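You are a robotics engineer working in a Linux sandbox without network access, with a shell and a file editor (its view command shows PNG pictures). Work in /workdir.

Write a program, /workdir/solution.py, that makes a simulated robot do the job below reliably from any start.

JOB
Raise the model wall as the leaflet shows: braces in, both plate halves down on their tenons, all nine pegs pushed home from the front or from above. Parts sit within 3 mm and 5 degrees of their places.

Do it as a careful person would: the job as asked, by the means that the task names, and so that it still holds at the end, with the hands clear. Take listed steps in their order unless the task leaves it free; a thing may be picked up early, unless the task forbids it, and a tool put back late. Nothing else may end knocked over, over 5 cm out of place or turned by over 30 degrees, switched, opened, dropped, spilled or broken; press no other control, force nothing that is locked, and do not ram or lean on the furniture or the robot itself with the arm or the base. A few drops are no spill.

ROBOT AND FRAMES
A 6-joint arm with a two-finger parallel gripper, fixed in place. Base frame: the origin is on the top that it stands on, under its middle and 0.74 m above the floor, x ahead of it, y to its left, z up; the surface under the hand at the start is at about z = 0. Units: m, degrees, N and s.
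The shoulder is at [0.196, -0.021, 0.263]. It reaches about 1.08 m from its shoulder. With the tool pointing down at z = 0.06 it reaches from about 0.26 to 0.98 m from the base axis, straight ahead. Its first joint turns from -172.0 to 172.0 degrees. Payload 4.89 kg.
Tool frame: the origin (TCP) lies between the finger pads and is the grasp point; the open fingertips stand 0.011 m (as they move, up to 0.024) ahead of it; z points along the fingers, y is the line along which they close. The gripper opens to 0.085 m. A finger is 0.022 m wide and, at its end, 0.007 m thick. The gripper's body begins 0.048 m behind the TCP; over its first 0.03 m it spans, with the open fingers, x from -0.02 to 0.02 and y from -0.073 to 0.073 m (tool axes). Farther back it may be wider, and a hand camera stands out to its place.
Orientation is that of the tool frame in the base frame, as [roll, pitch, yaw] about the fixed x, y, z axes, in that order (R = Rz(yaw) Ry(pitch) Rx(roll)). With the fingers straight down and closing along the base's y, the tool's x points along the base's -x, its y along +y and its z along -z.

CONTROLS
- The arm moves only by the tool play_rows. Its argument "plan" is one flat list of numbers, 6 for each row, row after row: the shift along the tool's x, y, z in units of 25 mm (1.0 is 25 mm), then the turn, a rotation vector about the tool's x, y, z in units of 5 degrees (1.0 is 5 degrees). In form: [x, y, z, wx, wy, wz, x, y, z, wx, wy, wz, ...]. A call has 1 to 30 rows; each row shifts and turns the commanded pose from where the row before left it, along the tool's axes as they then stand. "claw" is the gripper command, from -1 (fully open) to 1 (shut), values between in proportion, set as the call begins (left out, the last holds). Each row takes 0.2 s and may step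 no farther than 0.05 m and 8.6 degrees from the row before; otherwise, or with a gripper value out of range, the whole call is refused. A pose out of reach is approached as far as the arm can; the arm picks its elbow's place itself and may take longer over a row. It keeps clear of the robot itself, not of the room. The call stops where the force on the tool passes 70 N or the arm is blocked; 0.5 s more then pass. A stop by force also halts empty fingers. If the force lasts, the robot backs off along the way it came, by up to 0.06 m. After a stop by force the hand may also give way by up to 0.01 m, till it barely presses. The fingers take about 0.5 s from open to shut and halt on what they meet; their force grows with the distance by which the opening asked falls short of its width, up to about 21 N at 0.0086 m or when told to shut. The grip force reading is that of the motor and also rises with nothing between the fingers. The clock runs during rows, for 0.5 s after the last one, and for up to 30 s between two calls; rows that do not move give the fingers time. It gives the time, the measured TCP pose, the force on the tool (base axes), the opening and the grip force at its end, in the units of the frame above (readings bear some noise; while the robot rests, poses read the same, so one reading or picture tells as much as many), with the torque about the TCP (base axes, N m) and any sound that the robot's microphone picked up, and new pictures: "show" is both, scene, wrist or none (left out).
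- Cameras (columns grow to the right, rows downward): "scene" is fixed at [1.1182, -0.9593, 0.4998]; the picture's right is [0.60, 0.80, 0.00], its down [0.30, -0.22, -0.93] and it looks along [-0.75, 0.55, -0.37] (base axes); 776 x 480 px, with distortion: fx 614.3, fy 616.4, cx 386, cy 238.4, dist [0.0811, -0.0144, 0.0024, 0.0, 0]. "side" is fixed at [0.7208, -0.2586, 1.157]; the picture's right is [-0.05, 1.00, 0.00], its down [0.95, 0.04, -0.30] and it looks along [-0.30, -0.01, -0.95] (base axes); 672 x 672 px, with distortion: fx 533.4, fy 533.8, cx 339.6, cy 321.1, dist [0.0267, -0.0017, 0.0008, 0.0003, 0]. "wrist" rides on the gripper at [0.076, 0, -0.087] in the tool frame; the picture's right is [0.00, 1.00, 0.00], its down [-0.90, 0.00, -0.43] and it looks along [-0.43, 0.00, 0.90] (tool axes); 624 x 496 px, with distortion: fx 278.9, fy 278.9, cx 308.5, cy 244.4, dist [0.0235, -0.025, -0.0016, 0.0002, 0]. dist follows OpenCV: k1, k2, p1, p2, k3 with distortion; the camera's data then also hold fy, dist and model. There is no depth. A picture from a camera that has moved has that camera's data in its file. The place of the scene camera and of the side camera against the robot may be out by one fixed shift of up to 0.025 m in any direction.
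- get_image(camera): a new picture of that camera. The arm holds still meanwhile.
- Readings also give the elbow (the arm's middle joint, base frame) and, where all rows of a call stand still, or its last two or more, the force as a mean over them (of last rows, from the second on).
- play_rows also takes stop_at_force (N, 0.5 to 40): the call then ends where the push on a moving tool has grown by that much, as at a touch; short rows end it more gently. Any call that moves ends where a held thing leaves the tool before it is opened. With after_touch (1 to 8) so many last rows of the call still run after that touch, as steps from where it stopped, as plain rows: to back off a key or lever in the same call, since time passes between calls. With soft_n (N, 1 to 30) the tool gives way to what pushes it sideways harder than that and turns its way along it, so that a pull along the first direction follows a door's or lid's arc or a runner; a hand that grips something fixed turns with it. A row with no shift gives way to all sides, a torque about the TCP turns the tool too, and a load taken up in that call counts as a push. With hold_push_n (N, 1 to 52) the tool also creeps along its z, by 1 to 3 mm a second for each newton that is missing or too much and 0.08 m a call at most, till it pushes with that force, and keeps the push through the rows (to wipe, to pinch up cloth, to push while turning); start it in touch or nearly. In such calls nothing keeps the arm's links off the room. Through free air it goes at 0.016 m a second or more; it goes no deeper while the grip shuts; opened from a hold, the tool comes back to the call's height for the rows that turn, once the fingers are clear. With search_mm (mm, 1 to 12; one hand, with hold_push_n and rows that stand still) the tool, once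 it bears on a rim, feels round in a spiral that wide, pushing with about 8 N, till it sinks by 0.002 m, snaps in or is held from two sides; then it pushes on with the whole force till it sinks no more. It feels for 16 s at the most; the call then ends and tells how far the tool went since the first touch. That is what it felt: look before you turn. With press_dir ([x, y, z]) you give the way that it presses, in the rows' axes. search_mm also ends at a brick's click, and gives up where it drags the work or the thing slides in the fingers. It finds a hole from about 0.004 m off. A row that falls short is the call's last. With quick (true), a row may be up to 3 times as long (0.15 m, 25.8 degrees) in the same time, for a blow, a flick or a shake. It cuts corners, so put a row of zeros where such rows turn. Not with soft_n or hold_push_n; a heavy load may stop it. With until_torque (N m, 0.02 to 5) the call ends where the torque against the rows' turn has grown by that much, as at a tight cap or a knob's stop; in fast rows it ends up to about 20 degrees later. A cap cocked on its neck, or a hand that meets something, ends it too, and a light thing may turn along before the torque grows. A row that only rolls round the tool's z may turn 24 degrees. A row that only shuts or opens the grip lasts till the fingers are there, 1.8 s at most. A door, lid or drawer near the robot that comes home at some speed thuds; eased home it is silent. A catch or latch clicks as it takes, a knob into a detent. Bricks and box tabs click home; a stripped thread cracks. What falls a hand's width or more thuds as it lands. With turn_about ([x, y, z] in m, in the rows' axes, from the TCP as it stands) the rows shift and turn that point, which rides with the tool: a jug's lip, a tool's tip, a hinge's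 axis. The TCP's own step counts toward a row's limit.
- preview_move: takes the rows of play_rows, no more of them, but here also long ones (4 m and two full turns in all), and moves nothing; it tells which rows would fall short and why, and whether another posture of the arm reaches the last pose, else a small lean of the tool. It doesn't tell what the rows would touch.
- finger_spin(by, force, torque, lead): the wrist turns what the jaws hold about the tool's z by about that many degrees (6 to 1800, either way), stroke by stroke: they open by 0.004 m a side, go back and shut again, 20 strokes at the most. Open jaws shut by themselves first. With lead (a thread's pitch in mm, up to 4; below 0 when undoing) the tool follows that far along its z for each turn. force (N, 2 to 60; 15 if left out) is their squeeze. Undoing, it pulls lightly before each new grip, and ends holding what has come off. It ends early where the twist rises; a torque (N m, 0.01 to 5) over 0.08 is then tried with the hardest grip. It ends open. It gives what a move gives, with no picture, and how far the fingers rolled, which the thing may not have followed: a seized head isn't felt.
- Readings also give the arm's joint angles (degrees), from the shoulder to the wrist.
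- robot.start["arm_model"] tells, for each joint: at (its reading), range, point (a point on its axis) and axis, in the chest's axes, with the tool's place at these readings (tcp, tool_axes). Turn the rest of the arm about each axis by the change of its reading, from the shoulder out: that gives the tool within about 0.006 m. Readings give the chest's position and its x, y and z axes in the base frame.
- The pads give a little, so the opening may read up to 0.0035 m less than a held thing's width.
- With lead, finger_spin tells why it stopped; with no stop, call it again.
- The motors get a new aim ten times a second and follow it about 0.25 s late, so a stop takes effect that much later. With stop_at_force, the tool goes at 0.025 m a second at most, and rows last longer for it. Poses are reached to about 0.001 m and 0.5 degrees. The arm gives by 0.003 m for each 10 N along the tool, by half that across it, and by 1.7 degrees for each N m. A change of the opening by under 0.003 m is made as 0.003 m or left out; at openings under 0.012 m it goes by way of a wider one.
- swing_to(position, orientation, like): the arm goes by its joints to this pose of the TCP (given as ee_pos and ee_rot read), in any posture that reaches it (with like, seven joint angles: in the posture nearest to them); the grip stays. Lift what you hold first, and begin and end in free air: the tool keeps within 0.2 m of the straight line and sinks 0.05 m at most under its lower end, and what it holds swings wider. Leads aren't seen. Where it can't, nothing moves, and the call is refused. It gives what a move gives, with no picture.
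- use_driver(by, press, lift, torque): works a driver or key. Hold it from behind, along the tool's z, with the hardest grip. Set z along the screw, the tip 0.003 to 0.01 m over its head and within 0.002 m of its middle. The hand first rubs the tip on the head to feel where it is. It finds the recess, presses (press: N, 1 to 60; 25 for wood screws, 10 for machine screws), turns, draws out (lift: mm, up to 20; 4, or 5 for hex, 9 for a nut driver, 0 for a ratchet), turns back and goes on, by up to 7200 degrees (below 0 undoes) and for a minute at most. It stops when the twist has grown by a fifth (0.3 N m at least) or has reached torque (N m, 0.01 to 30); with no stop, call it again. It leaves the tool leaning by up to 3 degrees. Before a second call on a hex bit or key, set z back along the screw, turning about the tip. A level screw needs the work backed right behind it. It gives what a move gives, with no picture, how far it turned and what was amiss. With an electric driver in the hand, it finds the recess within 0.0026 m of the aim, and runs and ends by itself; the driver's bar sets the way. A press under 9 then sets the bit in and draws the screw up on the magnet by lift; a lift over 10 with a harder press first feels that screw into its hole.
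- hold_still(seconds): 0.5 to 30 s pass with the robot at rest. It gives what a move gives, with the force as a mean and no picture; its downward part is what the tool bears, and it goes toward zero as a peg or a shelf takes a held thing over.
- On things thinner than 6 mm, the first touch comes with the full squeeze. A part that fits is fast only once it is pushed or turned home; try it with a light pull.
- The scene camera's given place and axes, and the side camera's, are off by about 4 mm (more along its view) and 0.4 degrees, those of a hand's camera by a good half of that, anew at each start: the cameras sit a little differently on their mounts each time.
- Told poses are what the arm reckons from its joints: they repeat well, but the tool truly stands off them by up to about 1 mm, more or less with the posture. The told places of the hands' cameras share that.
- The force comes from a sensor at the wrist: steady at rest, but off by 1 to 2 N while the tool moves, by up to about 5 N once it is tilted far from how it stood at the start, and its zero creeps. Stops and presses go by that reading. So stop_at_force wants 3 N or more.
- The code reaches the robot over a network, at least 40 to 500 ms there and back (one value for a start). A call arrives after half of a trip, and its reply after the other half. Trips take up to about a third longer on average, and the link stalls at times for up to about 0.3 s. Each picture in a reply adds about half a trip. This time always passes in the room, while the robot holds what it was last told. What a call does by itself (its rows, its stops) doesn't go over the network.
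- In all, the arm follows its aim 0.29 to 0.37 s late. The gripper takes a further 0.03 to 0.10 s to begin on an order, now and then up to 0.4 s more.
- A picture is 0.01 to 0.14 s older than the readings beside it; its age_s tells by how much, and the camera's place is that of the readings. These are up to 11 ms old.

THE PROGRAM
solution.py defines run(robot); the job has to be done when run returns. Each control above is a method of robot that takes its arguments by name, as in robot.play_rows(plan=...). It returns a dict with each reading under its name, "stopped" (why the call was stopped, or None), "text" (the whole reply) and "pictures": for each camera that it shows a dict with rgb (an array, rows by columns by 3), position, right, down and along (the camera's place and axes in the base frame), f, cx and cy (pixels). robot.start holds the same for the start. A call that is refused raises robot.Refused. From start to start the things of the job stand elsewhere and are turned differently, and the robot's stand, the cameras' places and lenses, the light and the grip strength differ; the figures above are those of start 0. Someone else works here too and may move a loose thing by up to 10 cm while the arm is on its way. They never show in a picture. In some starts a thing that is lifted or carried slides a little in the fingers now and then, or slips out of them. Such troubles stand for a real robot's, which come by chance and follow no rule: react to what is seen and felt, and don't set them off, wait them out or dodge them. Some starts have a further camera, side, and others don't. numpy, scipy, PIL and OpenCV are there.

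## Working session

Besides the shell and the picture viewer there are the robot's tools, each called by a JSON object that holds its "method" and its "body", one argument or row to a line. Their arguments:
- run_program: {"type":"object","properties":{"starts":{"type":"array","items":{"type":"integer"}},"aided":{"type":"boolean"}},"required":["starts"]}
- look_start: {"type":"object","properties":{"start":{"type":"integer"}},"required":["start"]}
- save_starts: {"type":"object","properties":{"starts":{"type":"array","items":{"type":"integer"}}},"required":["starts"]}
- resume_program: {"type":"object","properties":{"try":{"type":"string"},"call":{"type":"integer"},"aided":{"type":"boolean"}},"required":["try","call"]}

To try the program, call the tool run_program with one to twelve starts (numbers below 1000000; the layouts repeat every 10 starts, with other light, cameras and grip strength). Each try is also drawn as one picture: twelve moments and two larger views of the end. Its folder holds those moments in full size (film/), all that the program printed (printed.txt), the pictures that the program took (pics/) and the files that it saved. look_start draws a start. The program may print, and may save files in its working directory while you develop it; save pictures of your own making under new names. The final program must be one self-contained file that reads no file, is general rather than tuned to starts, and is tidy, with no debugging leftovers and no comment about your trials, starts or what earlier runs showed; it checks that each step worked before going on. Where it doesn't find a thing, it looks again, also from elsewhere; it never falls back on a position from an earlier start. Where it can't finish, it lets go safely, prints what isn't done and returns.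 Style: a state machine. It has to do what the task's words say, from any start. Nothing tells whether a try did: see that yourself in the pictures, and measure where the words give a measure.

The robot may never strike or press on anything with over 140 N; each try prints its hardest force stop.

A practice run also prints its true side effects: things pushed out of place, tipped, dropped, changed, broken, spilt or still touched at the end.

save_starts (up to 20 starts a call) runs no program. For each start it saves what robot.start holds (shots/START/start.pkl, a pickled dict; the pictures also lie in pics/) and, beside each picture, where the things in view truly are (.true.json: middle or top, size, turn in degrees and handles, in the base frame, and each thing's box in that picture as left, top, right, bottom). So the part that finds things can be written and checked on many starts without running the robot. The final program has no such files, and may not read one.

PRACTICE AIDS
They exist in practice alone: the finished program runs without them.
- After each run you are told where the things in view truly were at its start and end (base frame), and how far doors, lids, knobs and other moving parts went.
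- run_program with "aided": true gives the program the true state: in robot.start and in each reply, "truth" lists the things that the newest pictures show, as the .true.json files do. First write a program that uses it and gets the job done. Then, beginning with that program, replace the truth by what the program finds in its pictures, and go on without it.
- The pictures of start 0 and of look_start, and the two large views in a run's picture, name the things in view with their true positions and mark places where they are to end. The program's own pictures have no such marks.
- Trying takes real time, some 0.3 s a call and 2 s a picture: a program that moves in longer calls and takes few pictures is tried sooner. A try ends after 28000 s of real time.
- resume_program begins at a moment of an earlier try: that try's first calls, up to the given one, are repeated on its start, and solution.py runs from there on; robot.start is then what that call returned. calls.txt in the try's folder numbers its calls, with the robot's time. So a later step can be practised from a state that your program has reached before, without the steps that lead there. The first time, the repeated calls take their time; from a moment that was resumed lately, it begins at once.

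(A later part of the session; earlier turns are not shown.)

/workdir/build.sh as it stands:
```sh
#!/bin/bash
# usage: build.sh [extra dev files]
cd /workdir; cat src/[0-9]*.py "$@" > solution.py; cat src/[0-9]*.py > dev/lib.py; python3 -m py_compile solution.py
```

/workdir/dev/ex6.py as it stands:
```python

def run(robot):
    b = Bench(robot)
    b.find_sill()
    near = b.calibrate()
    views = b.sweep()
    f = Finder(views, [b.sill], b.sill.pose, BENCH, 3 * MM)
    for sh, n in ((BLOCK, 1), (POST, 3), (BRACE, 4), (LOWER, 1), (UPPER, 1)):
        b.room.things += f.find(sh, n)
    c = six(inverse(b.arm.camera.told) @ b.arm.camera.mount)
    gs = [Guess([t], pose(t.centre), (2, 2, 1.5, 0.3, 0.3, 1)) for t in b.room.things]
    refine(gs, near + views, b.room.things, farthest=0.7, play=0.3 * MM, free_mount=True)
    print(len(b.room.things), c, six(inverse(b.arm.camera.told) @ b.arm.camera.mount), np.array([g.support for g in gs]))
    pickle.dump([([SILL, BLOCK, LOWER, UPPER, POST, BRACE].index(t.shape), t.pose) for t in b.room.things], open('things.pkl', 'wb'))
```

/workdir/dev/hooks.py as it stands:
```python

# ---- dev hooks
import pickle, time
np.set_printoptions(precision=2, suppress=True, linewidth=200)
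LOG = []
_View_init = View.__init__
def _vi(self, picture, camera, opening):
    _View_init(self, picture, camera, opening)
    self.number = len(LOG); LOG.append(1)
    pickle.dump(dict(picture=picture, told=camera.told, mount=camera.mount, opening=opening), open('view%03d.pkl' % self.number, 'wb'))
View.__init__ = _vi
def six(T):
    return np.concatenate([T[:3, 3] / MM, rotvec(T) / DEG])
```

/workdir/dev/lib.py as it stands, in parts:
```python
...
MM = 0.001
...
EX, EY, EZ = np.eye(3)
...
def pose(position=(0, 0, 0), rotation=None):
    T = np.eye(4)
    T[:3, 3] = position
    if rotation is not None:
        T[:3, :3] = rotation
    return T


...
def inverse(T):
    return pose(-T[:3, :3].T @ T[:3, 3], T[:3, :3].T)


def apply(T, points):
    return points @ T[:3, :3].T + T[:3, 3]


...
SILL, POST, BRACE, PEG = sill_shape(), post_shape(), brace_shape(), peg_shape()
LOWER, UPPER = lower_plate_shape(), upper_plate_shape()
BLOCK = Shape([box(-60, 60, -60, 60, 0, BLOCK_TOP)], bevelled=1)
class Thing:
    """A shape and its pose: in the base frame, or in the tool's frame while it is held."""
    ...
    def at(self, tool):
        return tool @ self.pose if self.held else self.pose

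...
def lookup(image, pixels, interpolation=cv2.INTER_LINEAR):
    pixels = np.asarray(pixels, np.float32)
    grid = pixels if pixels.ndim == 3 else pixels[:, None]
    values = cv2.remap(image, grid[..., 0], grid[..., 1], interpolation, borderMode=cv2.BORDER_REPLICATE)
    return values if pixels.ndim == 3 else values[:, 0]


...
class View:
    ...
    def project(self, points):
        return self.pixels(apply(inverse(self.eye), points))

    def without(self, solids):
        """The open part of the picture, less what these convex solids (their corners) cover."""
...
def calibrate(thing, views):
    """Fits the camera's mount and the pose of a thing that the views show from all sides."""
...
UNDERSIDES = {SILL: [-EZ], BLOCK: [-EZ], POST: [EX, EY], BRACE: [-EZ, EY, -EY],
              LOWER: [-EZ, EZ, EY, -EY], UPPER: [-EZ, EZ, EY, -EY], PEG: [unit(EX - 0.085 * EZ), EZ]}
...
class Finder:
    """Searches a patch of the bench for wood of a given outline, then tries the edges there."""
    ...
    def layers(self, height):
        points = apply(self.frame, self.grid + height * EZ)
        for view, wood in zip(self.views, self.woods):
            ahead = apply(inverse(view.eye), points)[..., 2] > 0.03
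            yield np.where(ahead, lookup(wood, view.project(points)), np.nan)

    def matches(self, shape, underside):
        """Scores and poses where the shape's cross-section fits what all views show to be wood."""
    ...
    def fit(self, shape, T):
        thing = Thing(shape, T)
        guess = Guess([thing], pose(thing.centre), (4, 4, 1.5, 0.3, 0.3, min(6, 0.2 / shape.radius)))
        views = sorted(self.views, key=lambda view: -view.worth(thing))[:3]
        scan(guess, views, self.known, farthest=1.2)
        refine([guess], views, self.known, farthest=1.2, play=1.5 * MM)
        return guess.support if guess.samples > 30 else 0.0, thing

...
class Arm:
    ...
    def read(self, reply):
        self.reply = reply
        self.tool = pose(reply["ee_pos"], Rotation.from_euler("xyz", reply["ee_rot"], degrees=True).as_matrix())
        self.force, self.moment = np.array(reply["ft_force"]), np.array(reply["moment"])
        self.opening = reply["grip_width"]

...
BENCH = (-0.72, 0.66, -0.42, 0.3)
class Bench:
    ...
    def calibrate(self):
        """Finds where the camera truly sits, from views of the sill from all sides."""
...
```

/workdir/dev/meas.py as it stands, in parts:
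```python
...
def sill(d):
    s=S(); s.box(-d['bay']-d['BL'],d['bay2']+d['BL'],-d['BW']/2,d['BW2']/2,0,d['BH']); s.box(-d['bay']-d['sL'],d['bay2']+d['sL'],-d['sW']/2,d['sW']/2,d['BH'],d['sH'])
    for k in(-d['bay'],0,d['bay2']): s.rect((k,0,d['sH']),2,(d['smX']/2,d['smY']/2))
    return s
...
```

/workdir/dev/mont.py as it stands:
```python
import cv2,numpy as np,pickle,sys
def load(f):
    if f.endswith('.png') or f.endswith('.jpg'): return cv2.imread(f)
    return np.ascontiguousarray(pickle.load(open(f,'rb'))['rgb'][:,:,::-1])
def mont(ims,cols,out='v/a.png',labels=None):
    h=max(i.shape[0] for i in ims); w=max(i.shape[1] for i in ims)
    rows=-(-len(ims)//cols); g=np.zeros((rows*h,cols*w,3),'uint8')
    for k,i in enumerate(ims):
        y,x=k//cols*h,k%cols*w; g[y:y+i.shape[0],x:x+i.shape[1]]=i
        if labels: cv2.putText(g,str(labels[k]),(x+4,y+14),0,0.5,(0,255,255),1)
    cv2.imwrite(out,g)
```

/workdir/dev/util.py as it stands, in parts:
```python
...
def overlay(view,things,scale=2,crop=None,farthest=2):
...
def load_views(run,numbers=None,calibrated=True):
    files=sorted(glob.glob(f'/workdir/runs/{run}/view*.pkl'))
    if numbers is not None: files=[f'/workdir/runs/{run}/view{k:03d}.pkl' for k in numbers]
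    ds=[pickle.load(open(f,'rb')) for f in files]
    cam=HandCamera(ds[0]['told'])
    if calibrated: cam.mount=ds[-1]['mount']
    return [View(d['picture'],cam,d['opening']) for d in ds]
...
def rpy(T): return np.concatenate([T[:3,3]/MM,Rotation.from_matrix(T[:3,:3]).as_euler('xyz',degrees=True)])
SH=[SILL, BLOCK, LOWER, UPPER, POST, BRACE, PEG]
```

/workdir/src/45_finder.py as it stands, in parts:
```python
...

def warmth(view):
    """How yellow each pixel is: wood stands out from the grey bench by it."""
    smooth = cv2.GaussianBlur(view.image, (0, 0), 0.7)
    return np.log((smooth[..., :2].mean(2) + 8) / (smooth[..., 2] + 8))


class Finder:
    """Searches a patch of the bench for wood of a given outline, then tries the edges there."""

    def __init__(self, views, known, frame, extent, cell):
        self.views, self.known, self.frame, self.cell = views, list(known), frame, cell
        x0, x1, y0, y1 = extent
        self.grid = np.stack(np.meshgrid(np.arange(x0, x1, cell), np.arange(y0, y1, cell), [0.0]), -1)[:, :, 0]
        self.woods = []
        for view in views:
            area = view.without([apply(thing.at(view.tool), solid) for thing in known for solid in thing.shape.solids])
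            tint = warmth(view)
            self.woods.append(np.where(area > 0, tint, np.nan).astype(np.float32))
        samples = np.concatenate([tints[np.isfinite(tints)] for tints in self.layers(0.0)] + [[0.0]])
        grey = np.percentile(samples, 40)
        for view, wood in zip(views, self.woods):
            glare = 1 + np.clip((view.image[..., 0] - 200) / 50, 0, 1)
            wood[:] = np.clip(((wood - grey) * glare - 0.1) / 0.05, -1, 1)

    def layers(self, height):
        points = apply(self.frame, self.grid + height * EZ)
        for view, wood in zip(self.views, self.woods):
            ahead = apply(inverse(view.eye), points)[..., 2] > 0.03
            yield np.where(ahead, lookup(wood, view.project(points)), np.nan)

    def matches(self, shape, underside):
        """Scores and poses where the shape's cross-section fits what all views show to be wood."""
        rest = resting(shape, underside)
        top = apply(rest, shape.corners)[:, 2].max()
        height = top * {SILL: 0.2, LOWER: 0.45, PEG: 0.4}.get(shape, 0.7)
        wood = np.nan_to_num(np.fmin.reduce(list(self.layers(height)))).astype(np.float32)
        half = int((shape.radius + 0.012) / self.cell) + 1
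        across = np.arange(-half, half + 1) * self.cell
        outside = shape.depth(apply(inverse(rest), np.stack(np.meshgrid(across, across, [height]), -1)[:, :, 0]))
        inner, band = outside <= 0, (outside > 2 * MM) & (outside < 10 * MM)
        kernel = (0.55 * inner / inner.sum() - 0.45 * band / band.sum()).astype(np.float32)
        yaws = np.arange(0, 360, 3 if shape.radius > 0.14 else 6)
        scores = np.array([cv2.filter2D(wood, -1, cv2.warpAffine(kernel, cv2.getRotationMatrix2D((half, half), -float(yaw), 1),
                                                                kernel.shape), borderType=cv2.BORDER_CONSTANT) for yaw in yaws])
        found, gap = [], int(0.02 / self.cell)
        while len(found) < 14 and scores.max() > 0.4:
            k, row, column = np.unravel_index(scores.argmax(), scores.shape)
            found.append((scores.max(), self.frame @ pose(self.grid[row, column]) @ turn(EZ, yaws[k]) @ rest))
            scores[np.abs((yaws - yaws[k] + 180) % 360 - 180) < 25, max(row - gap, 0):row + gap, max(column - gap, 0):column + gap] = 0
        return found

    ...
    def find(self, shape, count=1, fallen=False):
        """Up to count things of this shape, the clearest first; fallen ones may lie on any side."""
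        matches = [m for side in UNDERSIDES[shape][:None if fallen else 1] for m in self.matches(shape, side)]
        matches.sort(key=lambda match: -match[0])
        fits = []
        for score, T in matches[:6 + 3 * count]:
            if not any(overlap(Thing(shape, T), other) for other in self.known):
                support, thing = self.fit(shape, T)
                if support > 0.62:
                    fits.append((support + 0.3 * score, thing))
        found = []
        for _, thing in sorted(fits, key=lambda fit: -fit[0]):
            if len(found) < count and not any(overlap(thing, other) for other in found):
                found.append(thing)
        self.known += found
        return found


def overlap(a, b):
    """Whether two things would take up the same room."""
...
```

{"method": "run_program", "body": {
  "starts": [1,2,3,5,6,7,8,9]
}}

```text
start 1: the program ran to its end; ended at 41 s after 11 calls; force stops 0; side effects: none; picture: runs/008_start1/film.png
truly, at the start (base frame, m): model post middle [0.527, -0.424, 0.02], turned 91.0 degrees; model post middle [0.439, -0.399, 0.02], turned 83.0 degrees; model post middle [0.544, -0.187, 0.02], turned 86.0 degrees; knee brace middle [0.422, -0.207, 0.009], turned 101.0 degrees; knee brace middle [0.433, -0.062, 0.009], turned 116.0 degrees; knee brace middle [0.539, 0.041, 0.009], turned 80.0 degrees; knee brace middle [0.428, 0.138, 0.009], turned 97.0 degrees; lower plate half middle [0.323, -0.602, 0.024], turned 171.0 degrees; upper plate half middle [0.394, -0.71, 0.024], turned 178.0 degrees; headed peg middle [0.31, 0.12, 0.037], turned 65.0 degrees; headed peg middle [0.274, 0.137, 0.037], turned 65.0 degrees; headed peg middle [0.237, 0.154, 0.037], turned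 65.0 degrees; headed peg middle [0.327, 0.156, 0.037], turned 65.0 degrees; headed peg middle [0.29, 0.173, 0.037], turned 65.0 degrees; headed peg middle [0.254, 0.19, 0.037], turned 65.0 degrees; headed peg middle [0.344, 0.192, 0.037], turned 65.0 degrees
truly, at the end (base frame, m): model post middle [0.527, -0.424, 0.02], turned 91.0 degrees; model post middle [0.439, -0.399, 0.02], turned 83.0 degrees; model post middle [0.544, -0.187, 0.02], turned 86.0 degrees; knee brace middle [0.422, -0.207, 0.009], turned 101.0 degrees; knee brace middle [0.433, -0.062, 0.009], turned 116.0 degrees; knee brace middle [0.539, 0.041, 0.009], turned 80.0 degrees; knee brace middle [0.428, 0.138, 0.009], turned 97.0 degrees; lower plate half middle [0.323, -0.602, 0.024], turned 171.0 degrees; upper plate half middle [0.394, -0.71, 0.024], turned 178.0 degrees; headed peg middle [0.31, 0.12, 0.037], turned 65.0 degrees; headed peg middle [0.274, 0.137, 0.037], turned 65.0 degrees; headed peg middle [0.237, 0.154, 0.037], turned 65.0 degrees; headed peg middle [0.327, 0.156, 0.037], turned 65.0 degrees; headed peg middle [0.29, 0.173, 0.037], turned 65.0 degrees; headed peg middle [0.254, 0.19, 0.037], turned 65.0 degrees; headed peg middle [0.344, 0.192, 0.037], turned 65.0 degrees
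10 [ 0.69 -0.75  0.39 -0.31 -0.18 -0.07] [ 0.88 -0.12  0.83 -0.19 -0.21 -0.09] [0.94 0.99 0.97 0.9  0.91 0.94 0.94 0.95 0.95 1.  ]

start 2: the program ran to its end; ended at 44 s after 11 calls; force stops 0; side effects: none; picture: runs/008_start2/film.png
truly, at the start (base frame, m): model post middle [0.539, -0.421, 0.02], turned 100.0 degrees; model post middle [0.441, -0.407, 0.02], turned 86.0 degrees; model post middle [0.544, -0.183, 0.02], turned 80.0 degrees; knee brace middle [0.451, -0.196, 0.009], turned 82.0 degrees; knee brace middle [0.405, -0.041, 0.009], turned 91.0 degrees; knee brace middle [0.532, 0.025, 0.009], turned 93.0 degrees; knee brace middle [0.416, 0.18, 0.009], turned 85.0 degrees; lower plate half middle [0.327, -0.591, 0.024], turned 11.0 degrees; upper plate half middle [0.296, -0.744, 0.024], turned -156.0 degrees; headed peg middle [0.354, 0.107, 0.037], turned 88.0 degrees; headed peg middle [0.314, 0.108, 0.037], turned 88.0 degrees; headed peg middle [0.274, 0.11, 0.037], turned 88.0 degrees; headed peg middle [0.355, 0.147, 0.037], turned 88.0 degrees; headed peg middle [0.315, 0.148, 0.037], turned 88.0 degrees; headed peg middle [0.275, 0.15, 0.037], turned 88.0 degrees; headed peg middle [0.356, 0.187, 0.037], turned 88.0 degrees
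truly, at the end (base frame, m): model post middle [0.539, -0.421, 0.02], turned 100.0 degrees; model post middle [0.441, -0.407, 0.02], turned 86.0 degrees; model post middle [0.544, -0.183, 0.02], turned 80.0 degrees; knee brace middle [0.451, -0.196, 0.009], turned 82.0 degrees; knee brace middle [0.405, -0.041, 0.009], turned 91.0 degrees; knee brace middle [0.532, 0.025, 0.009], turned 93.0 degrees; knee brace middle [0.416, 0.18, 0.009], turned 85.0 degrees; lower plate half middle [0.327, -0.591, 0.024], turned 11.0 degrees; upper plate half middle [0.296, -0.744, 0.024], turned -156.0 degrees; headed peg middle [0.354, 0.107, 0.037], turned 88.0 degrees; headed peg middle [0.314, 0.108, 0.037], turned 88.0 degrees; headed peg middle [0.274, 0.11, 0.037], turned 88.0 degrees; headed peg middle [0.355, 0.147, 0.037], turned 88.0 degrees; headed peg middle [0.315, 0.148, 0.037], turned 88.0 degrees; headed peg middle [0.275, 0.15, 0.037], turned 88.0 degrees; headed peg middle [0.356, 0.187, 0.037], turned 88.0 degrees
10 [0.05 2.1  1.04 0.27 0.02 0.02] [ 0.31  2.23  1.39  0.29 -0.04  0.01] [0.94 0.99 0.95 0.87 0.9  0.91 0.95 0.94 0.94 0.95]

start 3: the program ran to its end; ended at 43 s after 11 calls; force stops 0; side effects: none; picture: runs/008_start3/film.png
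truly, at the start (base frame, m): model post middle [0.517, -0.415, 0.02], turned 89.0 degrees; model post middle [0.423, -0.407, 0.02], turned 92.0 degrees; model post middle [0.552, -0.202, 0.02], turned 94.0 degrees; knee brace middle [0.421, -0.21, 0.009], turned 93.0 degrees; knee brace middle [0.415, -0.018, 0.009], turned 100.0 degrees; knee brace middle [0.507, 0.023, 0.009], turned 104.0 degrees; knee brace middle [0.39, 0.146, 0.009], turned 65.0 degrees; lower plate half middle [0.409, -0.583, 0.024], turned -176.0 degrees; upper plate half middle [0.431, -0.697, 0.024], turned -15.0 degrees; headed peg middle [0.307, 0.118, 0.037], turned 93.0 degrees; headed peg middle [0.267, 0.116, 0.037], turned 93.0 degrees; headed peg middle [0.227, 0.115, 0.037], turned 93.0 degrees; headed peg middle [0.305, 0.158, 0.037], turned 93.0 degrees; headed peg middle [0.265, 0.156, 0.037], turned 93.0 degrees; headed peg middle [0.225, 0.155, 0.037], turned 93.0 degrees; headed peg middle [0.303, 0.198, 0.037], turned 93.0 degrees
truly, at the end (base frame, m): model post middle [0.517, -0.415, 0.02], turned 89.0 degrees; model post middle [0.423, -0.407, 0.02], turned 92.0 degrees; model post middle [0.552, -0.202, 0.02], turned 94.0 degrees; knee brace middle [0.421, -0.21, 0.009], turned 93.0 degrees; knee brace middle [0.415, -0.018, 0.009], turned 100.0 degrees; knee brace middle [0.507, 0.023, 0.009], turned 104.0 degrees; knee brace middle [0.39, 0.146, 0.009], turned 65.0 degrees; lower plate half middle [0.409, -0.583, 0.024], turned -176.0 degrees; upper plate half middle [0.431, -0.697, 0.024], turned -15.0 degrees; headed peg middle [0.307, 0.118, 0.037], turned 93.0 degrees; headed peg middle [0.267, 0.116, 0.037], turned 93.0 degrees; headed peg middle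 [0.227, 0.115, 0.037], turned 93.0 degrees; headed peg middle [0.305, 0.158, 0.037], turned 93.0 degrees; headed peg middle [0.265, 0.156, 0.037], turned 93.0 degrees; headed peg middle [0.225, 0.155, 0.037], turned 93.0 degrees; headed peg middle [0.303, 0.198, 0.037], turned 93.0 degrees
11 [ 1.28  0.27 -0.05 -0.23  0.03  0.18] [ 1.52  0.69  0.15 -0.16 -0.    0.16] [0.89 0.98 0.87 0.88 0.91 0.88 0.9  0.89 0.88 0.81 0.88]

start 5: the program ran to its end; ended at 49 s after 12 calls; force stops 0; side effects: none; picture: runs/008_start5/film.png
truly, at the start (base frame, m): model post middle [0.609, 0.162, 0.02], turned 134.0 degrees; model post middle [0.546, 0.054, 0.02], turned 121.0 degrees; model post middle [0.456, 0.326, 0.02], turned 132.0 degrees; knee brace middle [0.437, 0.222, 0.009], turned -54.0 degrees; knee brace middle [0.323, 0.322, 0.009], turned 127.0 degrees; knee brace middle [0.313, 0.477, 0.009], turned 145.0 degrees; knee brace middle [0.143, 0.457, 0.009], turned 150.0 degrees; lower plate half middle [0.606, -0.138, 0.024], turned -134.0 degrees; upper plate half middle [0.699, -0.221, 0.024], turned 52.0 degrees; headed peg middle [0.083, 0.339, 0.037], turned 146.0 degrees; headed peg middle [0.06, 0.306, 0.037], turned 146.0 degrees; headed peg middle [0.038, 0.272, 0.037], turned 146.0 degrees; headed peg middle [0.05, 0.361, 0.037], turned 146.0 degrees; headed peg middle [0.027, 0.328, 0.037], turned 146.0 degrees; headed peg middle [0.005, 0.295, 0.037], turned 146.0 degrees; headed peg middle [0.016, 0.384, 0.037], turned 146.0 degrees
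truly, at the end (base frame, m): model post middle [0.609, 0.162, 0.02], turned 134.0 degrees; model post middle [0.546, 0.054, 0.02], turned 121.0 degrees; model post middle [0.456, 0.326, 0.02], turned 132.0 degrees; knee brace middle [0.437, 0.222, 0.009], turned -54.0 degrees; knee brace middle [0.323, 0.322, 0.009], turned 127.0 degrees; knee brace middle [0.313, 0.477, 0.009], turned 145.0 degrees; knee brace middle [0.143, 0.457, 0.009], turned 150.0 degrees; lower plate half middle [0.606, -0.138, 0.024], turned -134.0 degrees; upper plate half middle [0.699, -0.221, 0.024], turned 52.0 degrees; headed peg middle [0.083, 0.339, 0.037], turned 146.0 degrees; headed peg middle [0.06, 0.306, 0.037], turned 146.0 degrees; headed peg middle [0.038, 0.272, 0.037], turned 146.0 degrees; headed peg middle [0.05, 0.361, 0.037], turned 146.0 degrees; headed peg middle [0.027, 0.328, 0.037], turned 146.0 degrees; headed peg middle [0.005, 0.295, 0.037], turned 146.0 degrees; headed peg middle [0.016, 0.384, 0.037], turned 146.0 degrees
11 [ 0.91 -1.16  2.19 -0.39 -0.08 -0.03] [ 0.97 -0.1   2.76 -0.18 -0.09 -0.  ] [0.95 0.99 0.91 0.93 0.91 0.94 0.94 0.93 0.94 0.8  0.89]

start 6: the program ran to its end; ended at 40 s after 11 calls; force stops 0; side effects: none; picture: runs/008_start6/film.png
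truly, at the start (base frame, m): model post middle [0.531, -0.43, 0.02], turned 82.0 degrees; model post middle [0.457, -0.427, 0.02], turned 89.0 degrees; model post middle [0.518, -0.203, 0.02], turned 81.0 degrees; knee brace middle [0.427, -0.216, 0.009], turned 82.0 degrees; knee brace middle [0.431, -0.064, 0.009], turned 92.0 degrees; knee brace middle [0.529, 0.034, 0.009], turned 72.0 degrees; knee brace middle [0.435, 0.155, 0.009], turned 107.0 degrees; lower plate half middle [0.424, -0.594, 0.024], turned 180.0 degrees; upper plate half middle [0.404, -0.715, 0.024], turned -21.0 degrees; headed peg middle [0.315, 0.118, 0.037], turned 98.0 degrees; headed peg middle [0.275, 0.112, 0.037], turned 98.0 degrees; headed peg middle [0.236, 0.106, 0.037], turned 98.0 degrees; headed peg middle [0.309, 0.157, 0.037], turned 98.0 degrees; headed peg middle [0.269, 0.151, 0.037], turned 98.0 degrees; headed peg middle [0.23, 0.146, 0.037], turned 98.0 degrees; headed peg middle [0.303, 0.197, 0.037], turned 98.0 degrees
truly, at the end (base frame, m): model post middle [0.531, -0.43, 0.02], turned 82.0 degrees; model post middle [0.457, -0.427, 0.02], turned 89.0 degrees; model post middle [0.518, -0.203, 0.02], turned 81.0 degrees; knee brace middle [0.427, -0.216, 0.009], turned 82.0 degrees; knee brace middle [0.431, -0.064, 0.009], turned 92.0 degrees; knee brace middle [0.529, 0.034, 0.009], turned 72.0 degrees; knee brace middle [0.435, 0.155, 0.009], turned 107.0 degrees; lower plate half middle [0.424, -0.594, 0.024], turned 180.0 degrees; upper plate half middle [0.404, -0.715, 0.024], turned -21.0 degrees; headed peg middle [0.315, 0.118, 0.037], turned 98.0 degrees; headed peg middle [0.275, 0.112, 0.037], turned 98.0 degrees; headed peg middle [0.236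, 0.106, 0.037], turned 98.0 degrees; headed peg middle [0.309, 0.157, 0.037], turned 98.0 degrees; headed peg middle [0.269, 0.151, 0.037], turned 98.0 degrees; headed peg middle [0.23, 0.146, 0.037], turned 98.0 degrees; headed peg middle [0.303, 0.197, 0.037], turned 98.0 degrees
10 [-1.76 -1.56 -4.68  0.05 -0.38  0.11] [-1.29 -1.07 -4.15  0.13 -0.43  0.14] [0.94 0.99 0.91 0.96 0.88 0.94 0.95 0.94 0.92 0.82]

start 7: the program ran to its end; ended at 42 s after 11 calls; force stops 0; side effects: none; picture: runs/008_start7/film.png
truly, at the start (base frame, m): model post middle [0.523, -0.41, 0.02], turned 91.0 degrees; model post middle [0.442, -0.391, 0.02], turned 98.0 degrees; model post middle [0.542, -0.195, 0.02], turned 86.0 degrees; knee brace middle [0.43, -0.219, 0.009], turned 137.0 degrees; knee brace middle [0.457, -0.075, 0.009], turned 79.0 degrees; knee brace middle [0.533, 0.003, 0.009], turned 84.0 degrees; knee brace middle [0.462, 0.172, 0.009], turned 120.0 degrees; lower plate half middle [0.353, -0.587, 0.024], turned -6.0 degrees; upper plate half middle [0.406, -0.74, 0.024], turned 178.0 degrees; headed peg middle [0.297, 0.126, 0.037], turned 95.0 degrees; headed peg middle [0.257, 0.122, 0.037], turned 95.0 degrees; headed peg middle [0.217, 0.119, 0.037], turned 95.0 degrees; headed peg middle [0.293, 0.166, 0.037], turned 95.0 degrees; headed peg middle [0.253, 0.162, 0.037], turned 95.0 degrees; headed peg middle [0.214, 0.159, 0.037], turned 95.0 degrees; headed peg middle [0.29, 0.205, 0.037], turned 95.0 degrees
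truly, at the end (base frame, m): model post middle [0.523, -0.41, 0.02], turned 91.0 degrees; model post middle [0.442, -0.391, 0.02], turned 98.0 degrees; model post middle [0.542, -0.195, 0.02], turned 86.0 degrees; knee brace middle [0.43, -0.219, 0.009], turned 137.0 degrees; knee brace middle [0.457, -0.075, 0.009], turned 79.0 degrees; knee brace middle [0.533, 0.003, 0.009], turned 84.0 degrees; knee brace middle [0.462, 0.172, 0.009], turned 120.0 degrees; lower plate half middle [0.353, -0.587, 0.024], turned -6.0 degrees; upper plate half middle [0.406, -0.74, 0.024], turned 178.0 degrees; headed peg middle [0.297, 0.126, 0.037], turned 95.0 degrees; headed peg middle [0.257, 0.122, 0.037], turned 95.0 degrees; headed peg middle [0.217, 0.119, 0.037], turned 95.0 degrees; headed peg middle [0.293, 0.166, 0.037], turned 95.0 degrees; headed peg middle [0.253, 0.162, 0.037], turned 95.0 degrees; headed peg middle [0.214, 0.159, 0.037], turned 95.0 degrees; headed peg middle [0.29, 0.205, 0.037], turned 95.0 degrees
11 [ 0.69 -0.86  0.73 -0.06 -0.15 -0.17] [ 1.13 -0.19  1.2   0.06 -0.21 -0.14] [0.91 0.98 0.87 0.92 0.87 0.89 0.9  0.9  0.93 0.8  0.89]

start 8: the program ran to its end; ended at 39 s after 11 calls; force stops 0; side effects: none; picture: runs/008_start8/film.png
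truly, at the start (base frame, m): model post middle [0.66, 0.082, 0.02], turned 123.0 degrees; model post middle [0.598, 0.007, 0.02], turned 129.0 degrees; model post middle [0.505, 0.237, 0.02], turned 150.0 degrees; knee brace middle [0.436, 0.148, 0.009], turned 129.0 degrees; knee brace middle [0.318, 0.259, 0.009], turned 131.0 degrees; knee brace middle [0.352, 0.377, 0.009], turned 151.0 degrees; knee brace middle [0.188, 0.444, 0.009], turned 132.0 degrees; lower plate half middle [0.712, -0.098, 0.024], turned -132.0 degrees; upper plate half middle [0.777, -0.229, 0.024], turned -150.0 degrees; headed peg middle [0.166, 0.34, 0.037], turned 127.0 degrees; headed peg middle [0.134, 0.317, 0.037], turned 127.0 degrees; headed peg middle [0.102, 0.293, 0.037], turned 127.0 degrees; headed peg middle [0.142, 0.372, 0.037], turned 127.0 degrees; headed peg middle [0.11, 0.349, 0.037], turned 127.0 degrees; headed peg middle [0.078, 0.325, 0.037], turned 127.0 degrees; headed peg middle [0.118, 0.405, 0.037], turned 127.0 degrees
truly, at the end (base frame, m): model post middle [0.66, 0.082, 0.02], turned 123.0 degrees; model post middle [0.598, 0.007, 0.02], turned 129.0 degrees; model post middle [0.505, 0.237, 0.02], turned 150.0 degrees; knee brace middle [0.436, 0.148, 0.009], turned 129.0 degrees; knee brace middle [0.318, 0.259, 0.009], turned 131.0 degrees; knee brace middle [0.352, 0.377, 0.009], turned 151.0 degrees; knee brace middle [0.188, 0.444, 0.009], turned 132.0 degrees; lower plate half middle [0.712, -0.098, 0.024], turned -132.0 degrees; upper plate half middle [0.777, -0.229, 0.024], turned -150.0 degrees; headed peg middle [0.166, 0.34, 0.037], turned 127.0 degrees; headed peg middle [0.134, 0.317, 0.037], turned 127.0 degrees; headed peg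 middle [0.102, 0.293, 0.037], turned 127.0 degrees; headed peg middle [0.142, 0.372, 0.037], turned 127.0 degrees; headed peg middle [0.11, 0.349, 0.037], turned 127.0 degrees; headed peg middle [0.078, 0.325, 0.037], turned 127.0 degrees; headed peg middle [0.118, 0.405, 0.037], turned 127.0 degrees
10 [-0.72 -2.69 -1.35 -0.23 -0.17  0.08] [-0.5  -2.12 -0.76 -0.15 -0.17  0.04] [0.94 0.98 0.89 0.91 0.94 0.96 0.94 0.94 0.92 0.98]

start 9: the program ran to its end; ended at 40 s after 11 calls; force stops 0; side effects: none; picture: runs/008_start9/film.png
truly, at the start (base frame, m): model post middle [0.531, -0.414, 0.02], turned 79.0 degrees; model post middle [0.442, -0.469, 0.02], turned 90.0 degrees; model post middle [0.528, -0.18, 0.02], turned 90.0 degrees; knee brace middle [0.442, -0.227, 0.009], turned 119.0 degrees; knee brace middle [0.408, -0.034, 0.009], turned 94.0 degrees; knee brace middle [0.549, 0.002, 0.009], turned 106.0 degrees; knee brace middle [0.441, 0.164, 0.009], turned 89.0 degrees; lower plate half middle [0.344, -0.615, 0.024], turned 179.0 degrees; upper plate half middle [0.332, -0.736, 0.024], turned -23.0 degrees; headed peg middle [0.33, 0.104, 0.037], turned 85.0 degrees; headed peg middle [0.29, 0.107, 0.037], turned 85.0 degrees; headed peg middle [0.25, 0.11, 0.037], turned 85.0 degrees; headed peg middle [0.333, 0.144, 0.037], turned 85.0 degrees; headed peg middle [0.294, 0.147, 0.037], turned 85.0 degrees; headed peg middle [0.254, 0.15, 0.037], turned 85.0 degrees; headed peg middle [0.337, 0.184, 0.037], turned 85.0 degrees
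truly, at the end (base frame, m): model post middle [0.531, -0.414, 0.02], turned 79.0 degrees; model post middle [0.442, -0.469, 0.02], turned 90.0 degrees; model post middle [0.528, -0.18, 0.02], turned 90.0 degrees; knee brace middle [0.442, -0.227, 0.009], turned 119.0 degrees; knee brace middle [0.408, -0.034, 0.009], turned 94.0 degrees; knee brace middle [0.549, 0.002, 0.009], turned 106.0 degrees; knee brace middle [0.441, 0.164, 0.009], turned 89.0 degrees; lower plate half middle [0.344, -0.615, 0.024], turned 179.0 degrees; upper plate half middle [0.332, -0.736, 0.024], turned -23.0 degrees; headed peg middle [0.33, 0.104, 0.037], turned 85.0 degrees; headed peg middle [0.29, 0.107, 0.037], turned 85.0 degrees; headed peg middle [0.25, 0.11, 0.037], turned 85.0 degrees; headed peg middle [0.333, 0.144, 0.037], turned 85.0 degrees; headed peg middle [0.294, 0.147, 0.037], turned 85.0 degrees; headed peg middle [0.254, 0.15, 0.037], turned 85.0 degrees; headed peg middle [0.337, 0.184, 0.037], turned 85.0 degrees
11 [-0.24 -0.36 -3.06  0.16  0.02 -0.11] [-0.05 -0.28 -2.72  0.15  0.   -0.13] [0.95 0.98 0.91 0.91 0.93 0.92 0.94 0.94 0.92 0.83 0.87]
```

```bash
cd /workdir && cat > dev/t6.py <<'EOF'
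from util import *
ims=[]
for run in sys.argv[1:]:
    views=load_views(run); things=[Thing(SH[k],T) for k,T in pickle.load(open(f'runs/{run}/things.pkl','rb'))]
    print([SH.index(t.shape) for t in things])
    f=Finder(views[-4:],things[:1],things[0].pose,BENCH,3*MM); f.known=things[:9]
    w=np.fmin.reduce(list(f.layers(0.034))); ims+=[overlay(views[-1],things,1,(0,0,624,330)),cv2.cvtColor(cv2.resize(((np.nan_to_num(w)+1)*127).astype(np.uint8)[::-1],(624,330)),cv2.COLOR_GRAY2BGR)]
    for sh in (LOWER,UPPER):
        ms=f.matches(sh,UNDERSIDES[sh][0])
        print([(round(float(s),2),round(float(f.fit(sh,T)[0]),2),int((inverse(things[0].pose)@T@pose(sh.centre))[0,3]*1e3)) for s,T in ms[:9]])
mont(ims,2)
EOF
export OMP_NUM_THREADS=1 OPENBLAS_NUM_THREADS=1; python3 dev/t6.py 008_start1 008_start2 008_start6 008_start8
```

```text
[0, 1, 4, 4, 4, 5, 5, 5, 5, 3]
[(0.78, 0.45, -452), (0.78, 0.36, -452), (0.74, 0.47, -449), (0.74, 0.39, -449), (0.72, 0.37, -452), (0.72, 0.43, -452), (0.69, 0.37, -449), (0.69, 0.44, -449), (0.65, 0.28, -335)]
[(0.79, 1.0, -449), (0.79, 0.59, -449), (0.74, 0.51, -452), (0.74, 0.55, -452), (0.73, 1.0, -449), (0.73, 0.63, -449), (0.68, 0.47, -338), (0.68, 0.41, -338), (0.67, 0.51, -452)]
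[0, 1, 4, 4, 4, 5, 5, 5, 5, 3]
[(0.85, 0.34, -479), (0.85, 0.42, -479), (0.78, 0.39, -494), (0.78, 0.33, -494), (0.78, 0.34, -470), (0.78, 0.29, -470), (0.74, 0.31, -503), (0.74, 0.38, -503), (0.7, 0.33, -461)]
[(0.86, 0.57, -482), (0.85, 0.94, -482), (0.79, 0.55, -491), (0.79, 0.68, -491), (0.78, 0.47, -473), (0.78, 0.51, -473), (0.72, 0.51, -500), (0.72, 0.56, -500), (0.7, 0.4, -461)]
[0, 1, 4, 4, 4, 5, 5, 5, 5, 2]
[(0.55, 0.26, -329), (0.55, 0.87, -329), (0.51, 0.24, -329), (0.51, 0.37, -329), (0.48, 0.39, -326), (0.48, 0.3, -326), (0.47, 0.26, -329), (0.47, 0.32, -329), (0.47, 0.29, -347)]
[(0.65, 0.38, -338), (0.65, 0.57, -338), (0.56, 0.38, -338), (0.56, 0.56, -338), (0.55, 0.39, -341), (0.55, 0.43, -341), (0.51, 0.3, -338), (0.51, 0.36, -338), (0.48, 0.39, -341)]
[0, 1, 4, 4, 4, 5, 5, 5, 5, 3]
[(0.75, 0.45, -458), (0.75, 0.34, -458), (0.7, 0.4, -449), (0.7, 0.45, -449), (0.7, 0.45, -464), (0.7, 0.34, -464), (0.63, 0.4, -443), (0.63, 0.35, -443), (0.62, 0.41, -470)]
[(0.77, 0.62, -452), (0.77, 0.98, -452), (0.71, 0.51, -458), (0.71, 0.58, -458), (0.67, 0.48, -464), (0.67, 0.51, -464), (0.66, 0.62, -446), (0.66, 0.54, -446), (0.64, 0.45, -317)]
```

View /workdir/v/a.png

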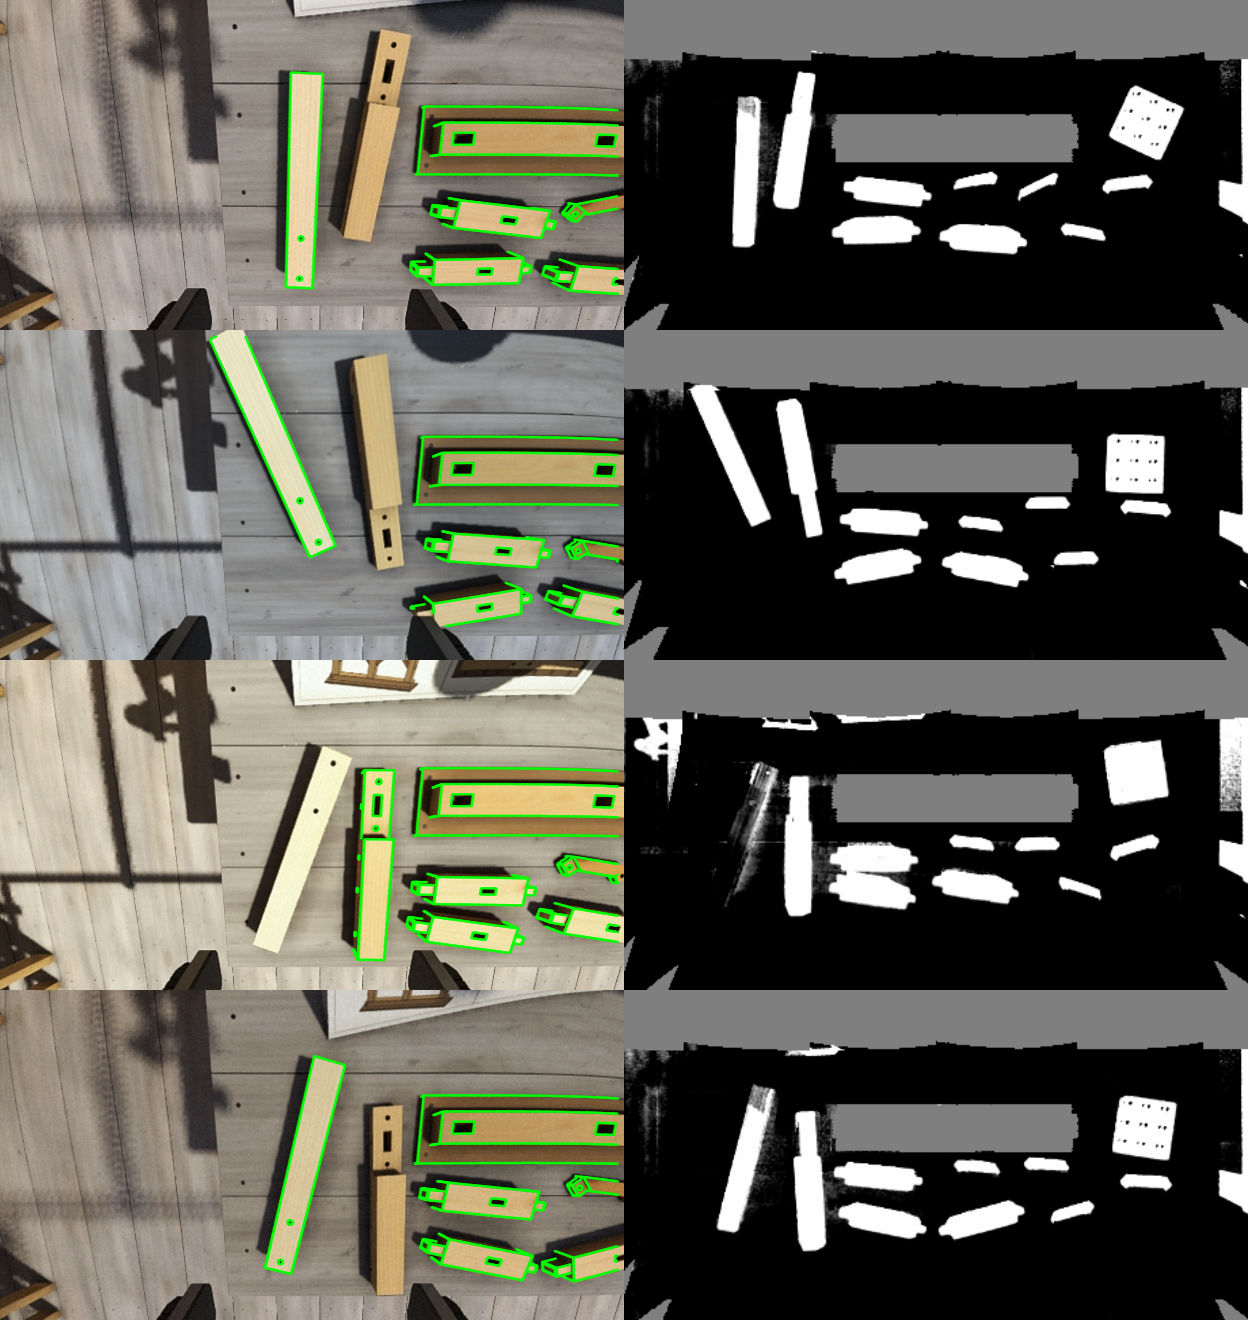

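```bash
cd /workdir && python3 - <<'EOF'
p='/workdir/src/45_finder.py'; s=open(p).read()
a=s.index('def warmth'); b=s.index('    def matches')
s=s[:a]+'''class Finder:
    """Searches a patch of the bench for wood of a given outline, then tries the edges there."""

    def __init__(self, views, known, frame, extent, cell):
        self.views, self.known, self.frame, self.cell = views, [], frame, cell
        x0, x1, y0, y1 = extent
        self.grid = np.stack(np.meshgrid(np.arange(x0, x1, cell), np.arange(y0, y1, cell), [0.0]), -1)[:, :, 0]
        colours = [np.log(cv2.GaussianBlur(view.image, (0, 0), 0.7) + 8) for view in views]
        self.maps = [np.dstack([colour[..., :2].mean(2) - colour[..., 2], colour.mean(2)]) for colour in colours]
        self.pass_over(known)
        samples = np.concatenate([layer[np.isfinite(layer[..., 0])] for layer in self.layers(0.0)] + [[(0, 5)]])
        grey, light = np.percentile(samples[:, 0], 40), np.percentile(samples[:, 1], 65)
        # Wood is yellower than the grey bench, or else lighter.
        self.maps = [np.clip((m[..., 0] - grey + 0.45 * np.maximum(m[..., 1] - light, 0) - 0.13) / 0.09, -1, 1).astype(np.float32)
                     for m in self.maps]

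    def pass_over(self, things):
        self.known += things
        for view, values in zip(self.views, self.maps):
            values[view.without([apply(thing.at(view.tool), solid) for thing in things for solid in thing.shape.solids]) == 0] = np.nan

    def layers(self, height):
        """What each view shows over the patch at this height."""
        points = apply(self.frame, self.grid + height * EZ)
        for view, values in zip(self.views, self.maps):
            pixels = view.project(points)
            pixels[apply(inverse(view.eye), points)[..., 2] < 0.03] = 0
            yield lookup(values, pixels)

'''+s[b:]
s=s.replace("found, gap = [], int(0.02 / self.cell)","found, gap = [], int(max(0.015, 0.3 * shape.radius) / self.cell)").replace("scores.max() > 0.4","scores.max() > 0.3")
s=s.replace("        self.known += found\n","        self.pass_over(found)\n")
s=s.replace('''        for score, T in matches[:6 + 3 * count]:
            if not any(overlap(Thing(shape, T), other) for other in self.known):
                support, thing = self.fit(shape, T)
                if support > 0.62:
                    fits.append((support + 0.3 * score, thing))
''','''        matches = [m for m in matches if not any(overlap(Thing(shape, m[1]), other) for other in self.known)]
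        for score, T in matches[:(12 if fallen else 6) + 2 * count]:
            support, thing = self.fit(shape, T)
            if support > 0.66:
                fits.append((support + 0.3 * score, thing))
''')
open(p,'w').write(s)
EOF
./build.sh dev/hooks.py dev/ex6.py; cat > dev/t6.py <<'EOF'
from util import *
ims=[]; L={}
for run in sys.argv[1:]:
    views=load_views(run,calibrated=False); t0=time.time()
    v=views[-10]; sill=Finder([v],[],pose(),(0,0.8,-0.7,0.5),0.005).find(SILL)[0]
    g=calibrate(sill,views[-9:-4]); things=[sill]
    f=Finder(views[-4:],things,sill.pose,BENCH,3*MM)
    w=np.fmin.reduce(list(f.layers(0.034))); ims+=[cv2.cvtColor(((np.nan_to_num(w)+1)*127).astype(np.uint8)[::-1].copy(),cv2.COLOR_GRAY2BGR)]
    for sh, n in ((BLOCK, 1), (POST, 3), (BRACE, 4), (LOWER, 1), (UPPER, 1)): things=things+f.find(sh,n)
    print(run,[SH.index(t.shape) for t in things],rpy(sill.pose),round(time.time()-t0,1))
    L[int(run[-1])]=[(SH.index(t.shape),t.pose) for t in things]
pickle.dump(L,open('dev/layouts.pkl','wb'))
mont(ims,4)
EOF
export OMP_NUM_THREADS=1 OPENBLAS_NUM_THREADS=1; python3 dev/t6.py 007_start0 007_start4 008_start{1,2,3,5,6,7,8,9}
```

```text
007_start0 [0, 1, 4, 4, 4, 5, 5, 5, 5, 2, 3] [ 270.056 -261.177   -1.       0.084    0.154   90.052] 12.0
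007_start4 [0, 1, 4, 4, 4, 5, 5, 5, 5, 2, 3] [409.818  42.7    -0.369   0.08    0.015 134.94 ] 11.2
008_start1 [0, 1, 4, 4, 4, 5, 5, 5, 5, 2, 3] [ 320.723 -259.877   -0.552   -0.008   -0.094   89.971] 12.0
008_start2 [0, 1, 4, 4, 4, 5, 5, 5, 5, 2, 3] [ 320.2   -259.513   -0.596   -0.001   -0.031   90.049] 11.5
008_start3 [0, 1, 4, 4, 4, 5, 5, 5, 5, 2, 3] [ 320.842 -259.625   -0.773   -0.139   -0.001   89.972] 11.7
008_start5 [0, 1, 4, 4, 4, 5, 5, 5, 5, 2, 3] [338.478 113.14   -0.615   0.081  -0.011 135.106] 12.0
008_start6 [0, 1, 4, 4, 4, 5, 5, 5, 5, 2] [ 319.996 -260.657   -0.669   -0.064    0.125   89.992] 11.1
008_start7 [0, 1, 4, 4, 4, 5, 5, 5, 5, 2, 3] [ 319.269 -259.744   -0.867    0.057    0.084   90.127] 11.9
008_start8 [0, 1, 4, 4, 4, 5, 5, 5, 5, 2, 3] [409.864  43.183  -0.015   0.059   0.052 134.912] 11.5
008_start9 [0, 1, 4, 4, 4, 5, 5, 5, 5, 2, 3] [ 319.943 -259.735   -0.838   -0.044    0.057   89.939] 11.2
```

View /workdir/v/a.png

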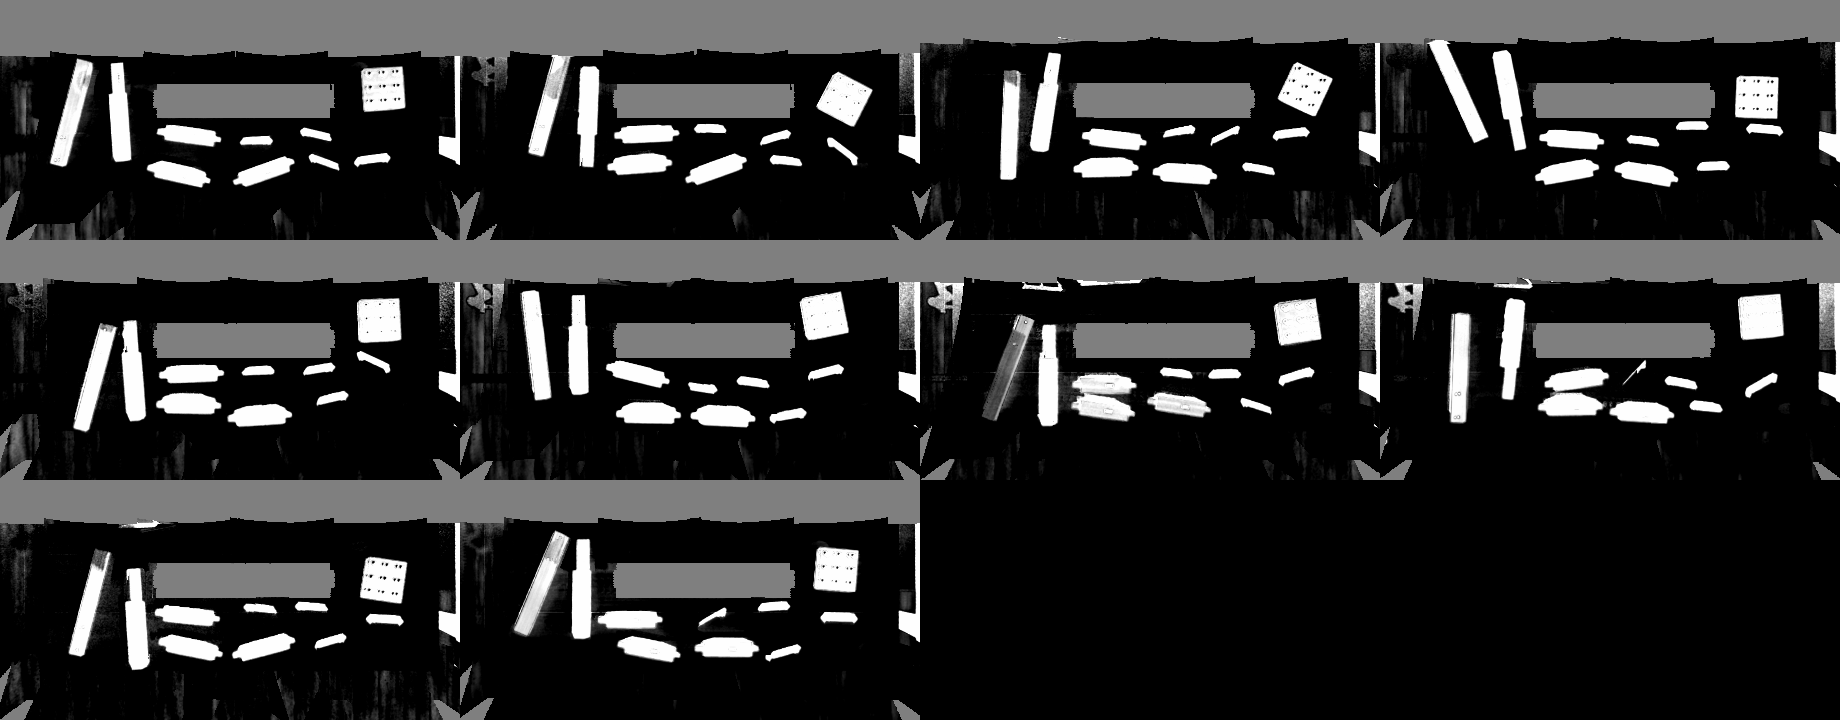

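```bash
cd /workdir && python3 - <<'EOF'
p='/workdir/src/45_finder.py'; s=open(p).read()
s=s.replace("colours = [np.log(cv2.GaussianBlur(view.image, (0, 0), 0.7) + 8) for view in views]","# The camera flattens highlights; this undoes that.\n        colours = [np.log(-np.log(1 - (cv2.GaussianBlur(view.image, (0, 0), 0.7) + 8) / 275)) for view in views]")
s=s.replace("[[(0, 5)]]","[[(0, 0)]]").replace("0.45 * np.maximum(m[..., 1] - light, 0) - 0.13) / 0.09","0.3 * np.maximum(m[..., 1] - light, 0) - 0.19) / 0.13").replace("scores.max() > 0.3","scores.max() > 0.15")
open(p,'w').write(s)
EOF
./build.sh dev/hooks.py dev/ex6.py; export OMP_NUM_THREADS=1 OPENBLAS_NUM_THREADS=1; python3 dev/t6.py 007_start0 007_start4 008_start{1,2,3,5,6,7,8,9} | cut -c1-46
```

```text
007_start0 [0, 1, 4, 4, 4, 5, 5, 5, 5, 2, 3] [
007_start4 [0, 1, 4, 4, 4, 5, 5, 5, 5, 2, 3] [
008_start1 [0, 1, 4, 4, 4, 5, 5, 5, 5, 2, 3] [
008_start2 [0, 1, 4, 4, 4, 5, 5, 5, 5, 2, 3] [
008_start3 [0, 1, 4, 4, 4, 5, 5, 5, 5, 2, 3] [
008_start5 [0, 1, 4, 4, 4, 5, 5, 5, 5, 2, 3] [
008_start6 [0, 1, 4, 4, 4, 5, 5, 5, 5, 2, 3] [
008_start7 [0, 1, 4, 4, 4, 5, 5, 5, 5, 2, 3] [
008_start8 [0, 1, 4, 4, 4, 5, 5, 5, 5, 2, 3] [
008_start9 [0, 1, 4, 4, 4, 5, 5, 5, 5, 2, 3] [
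```

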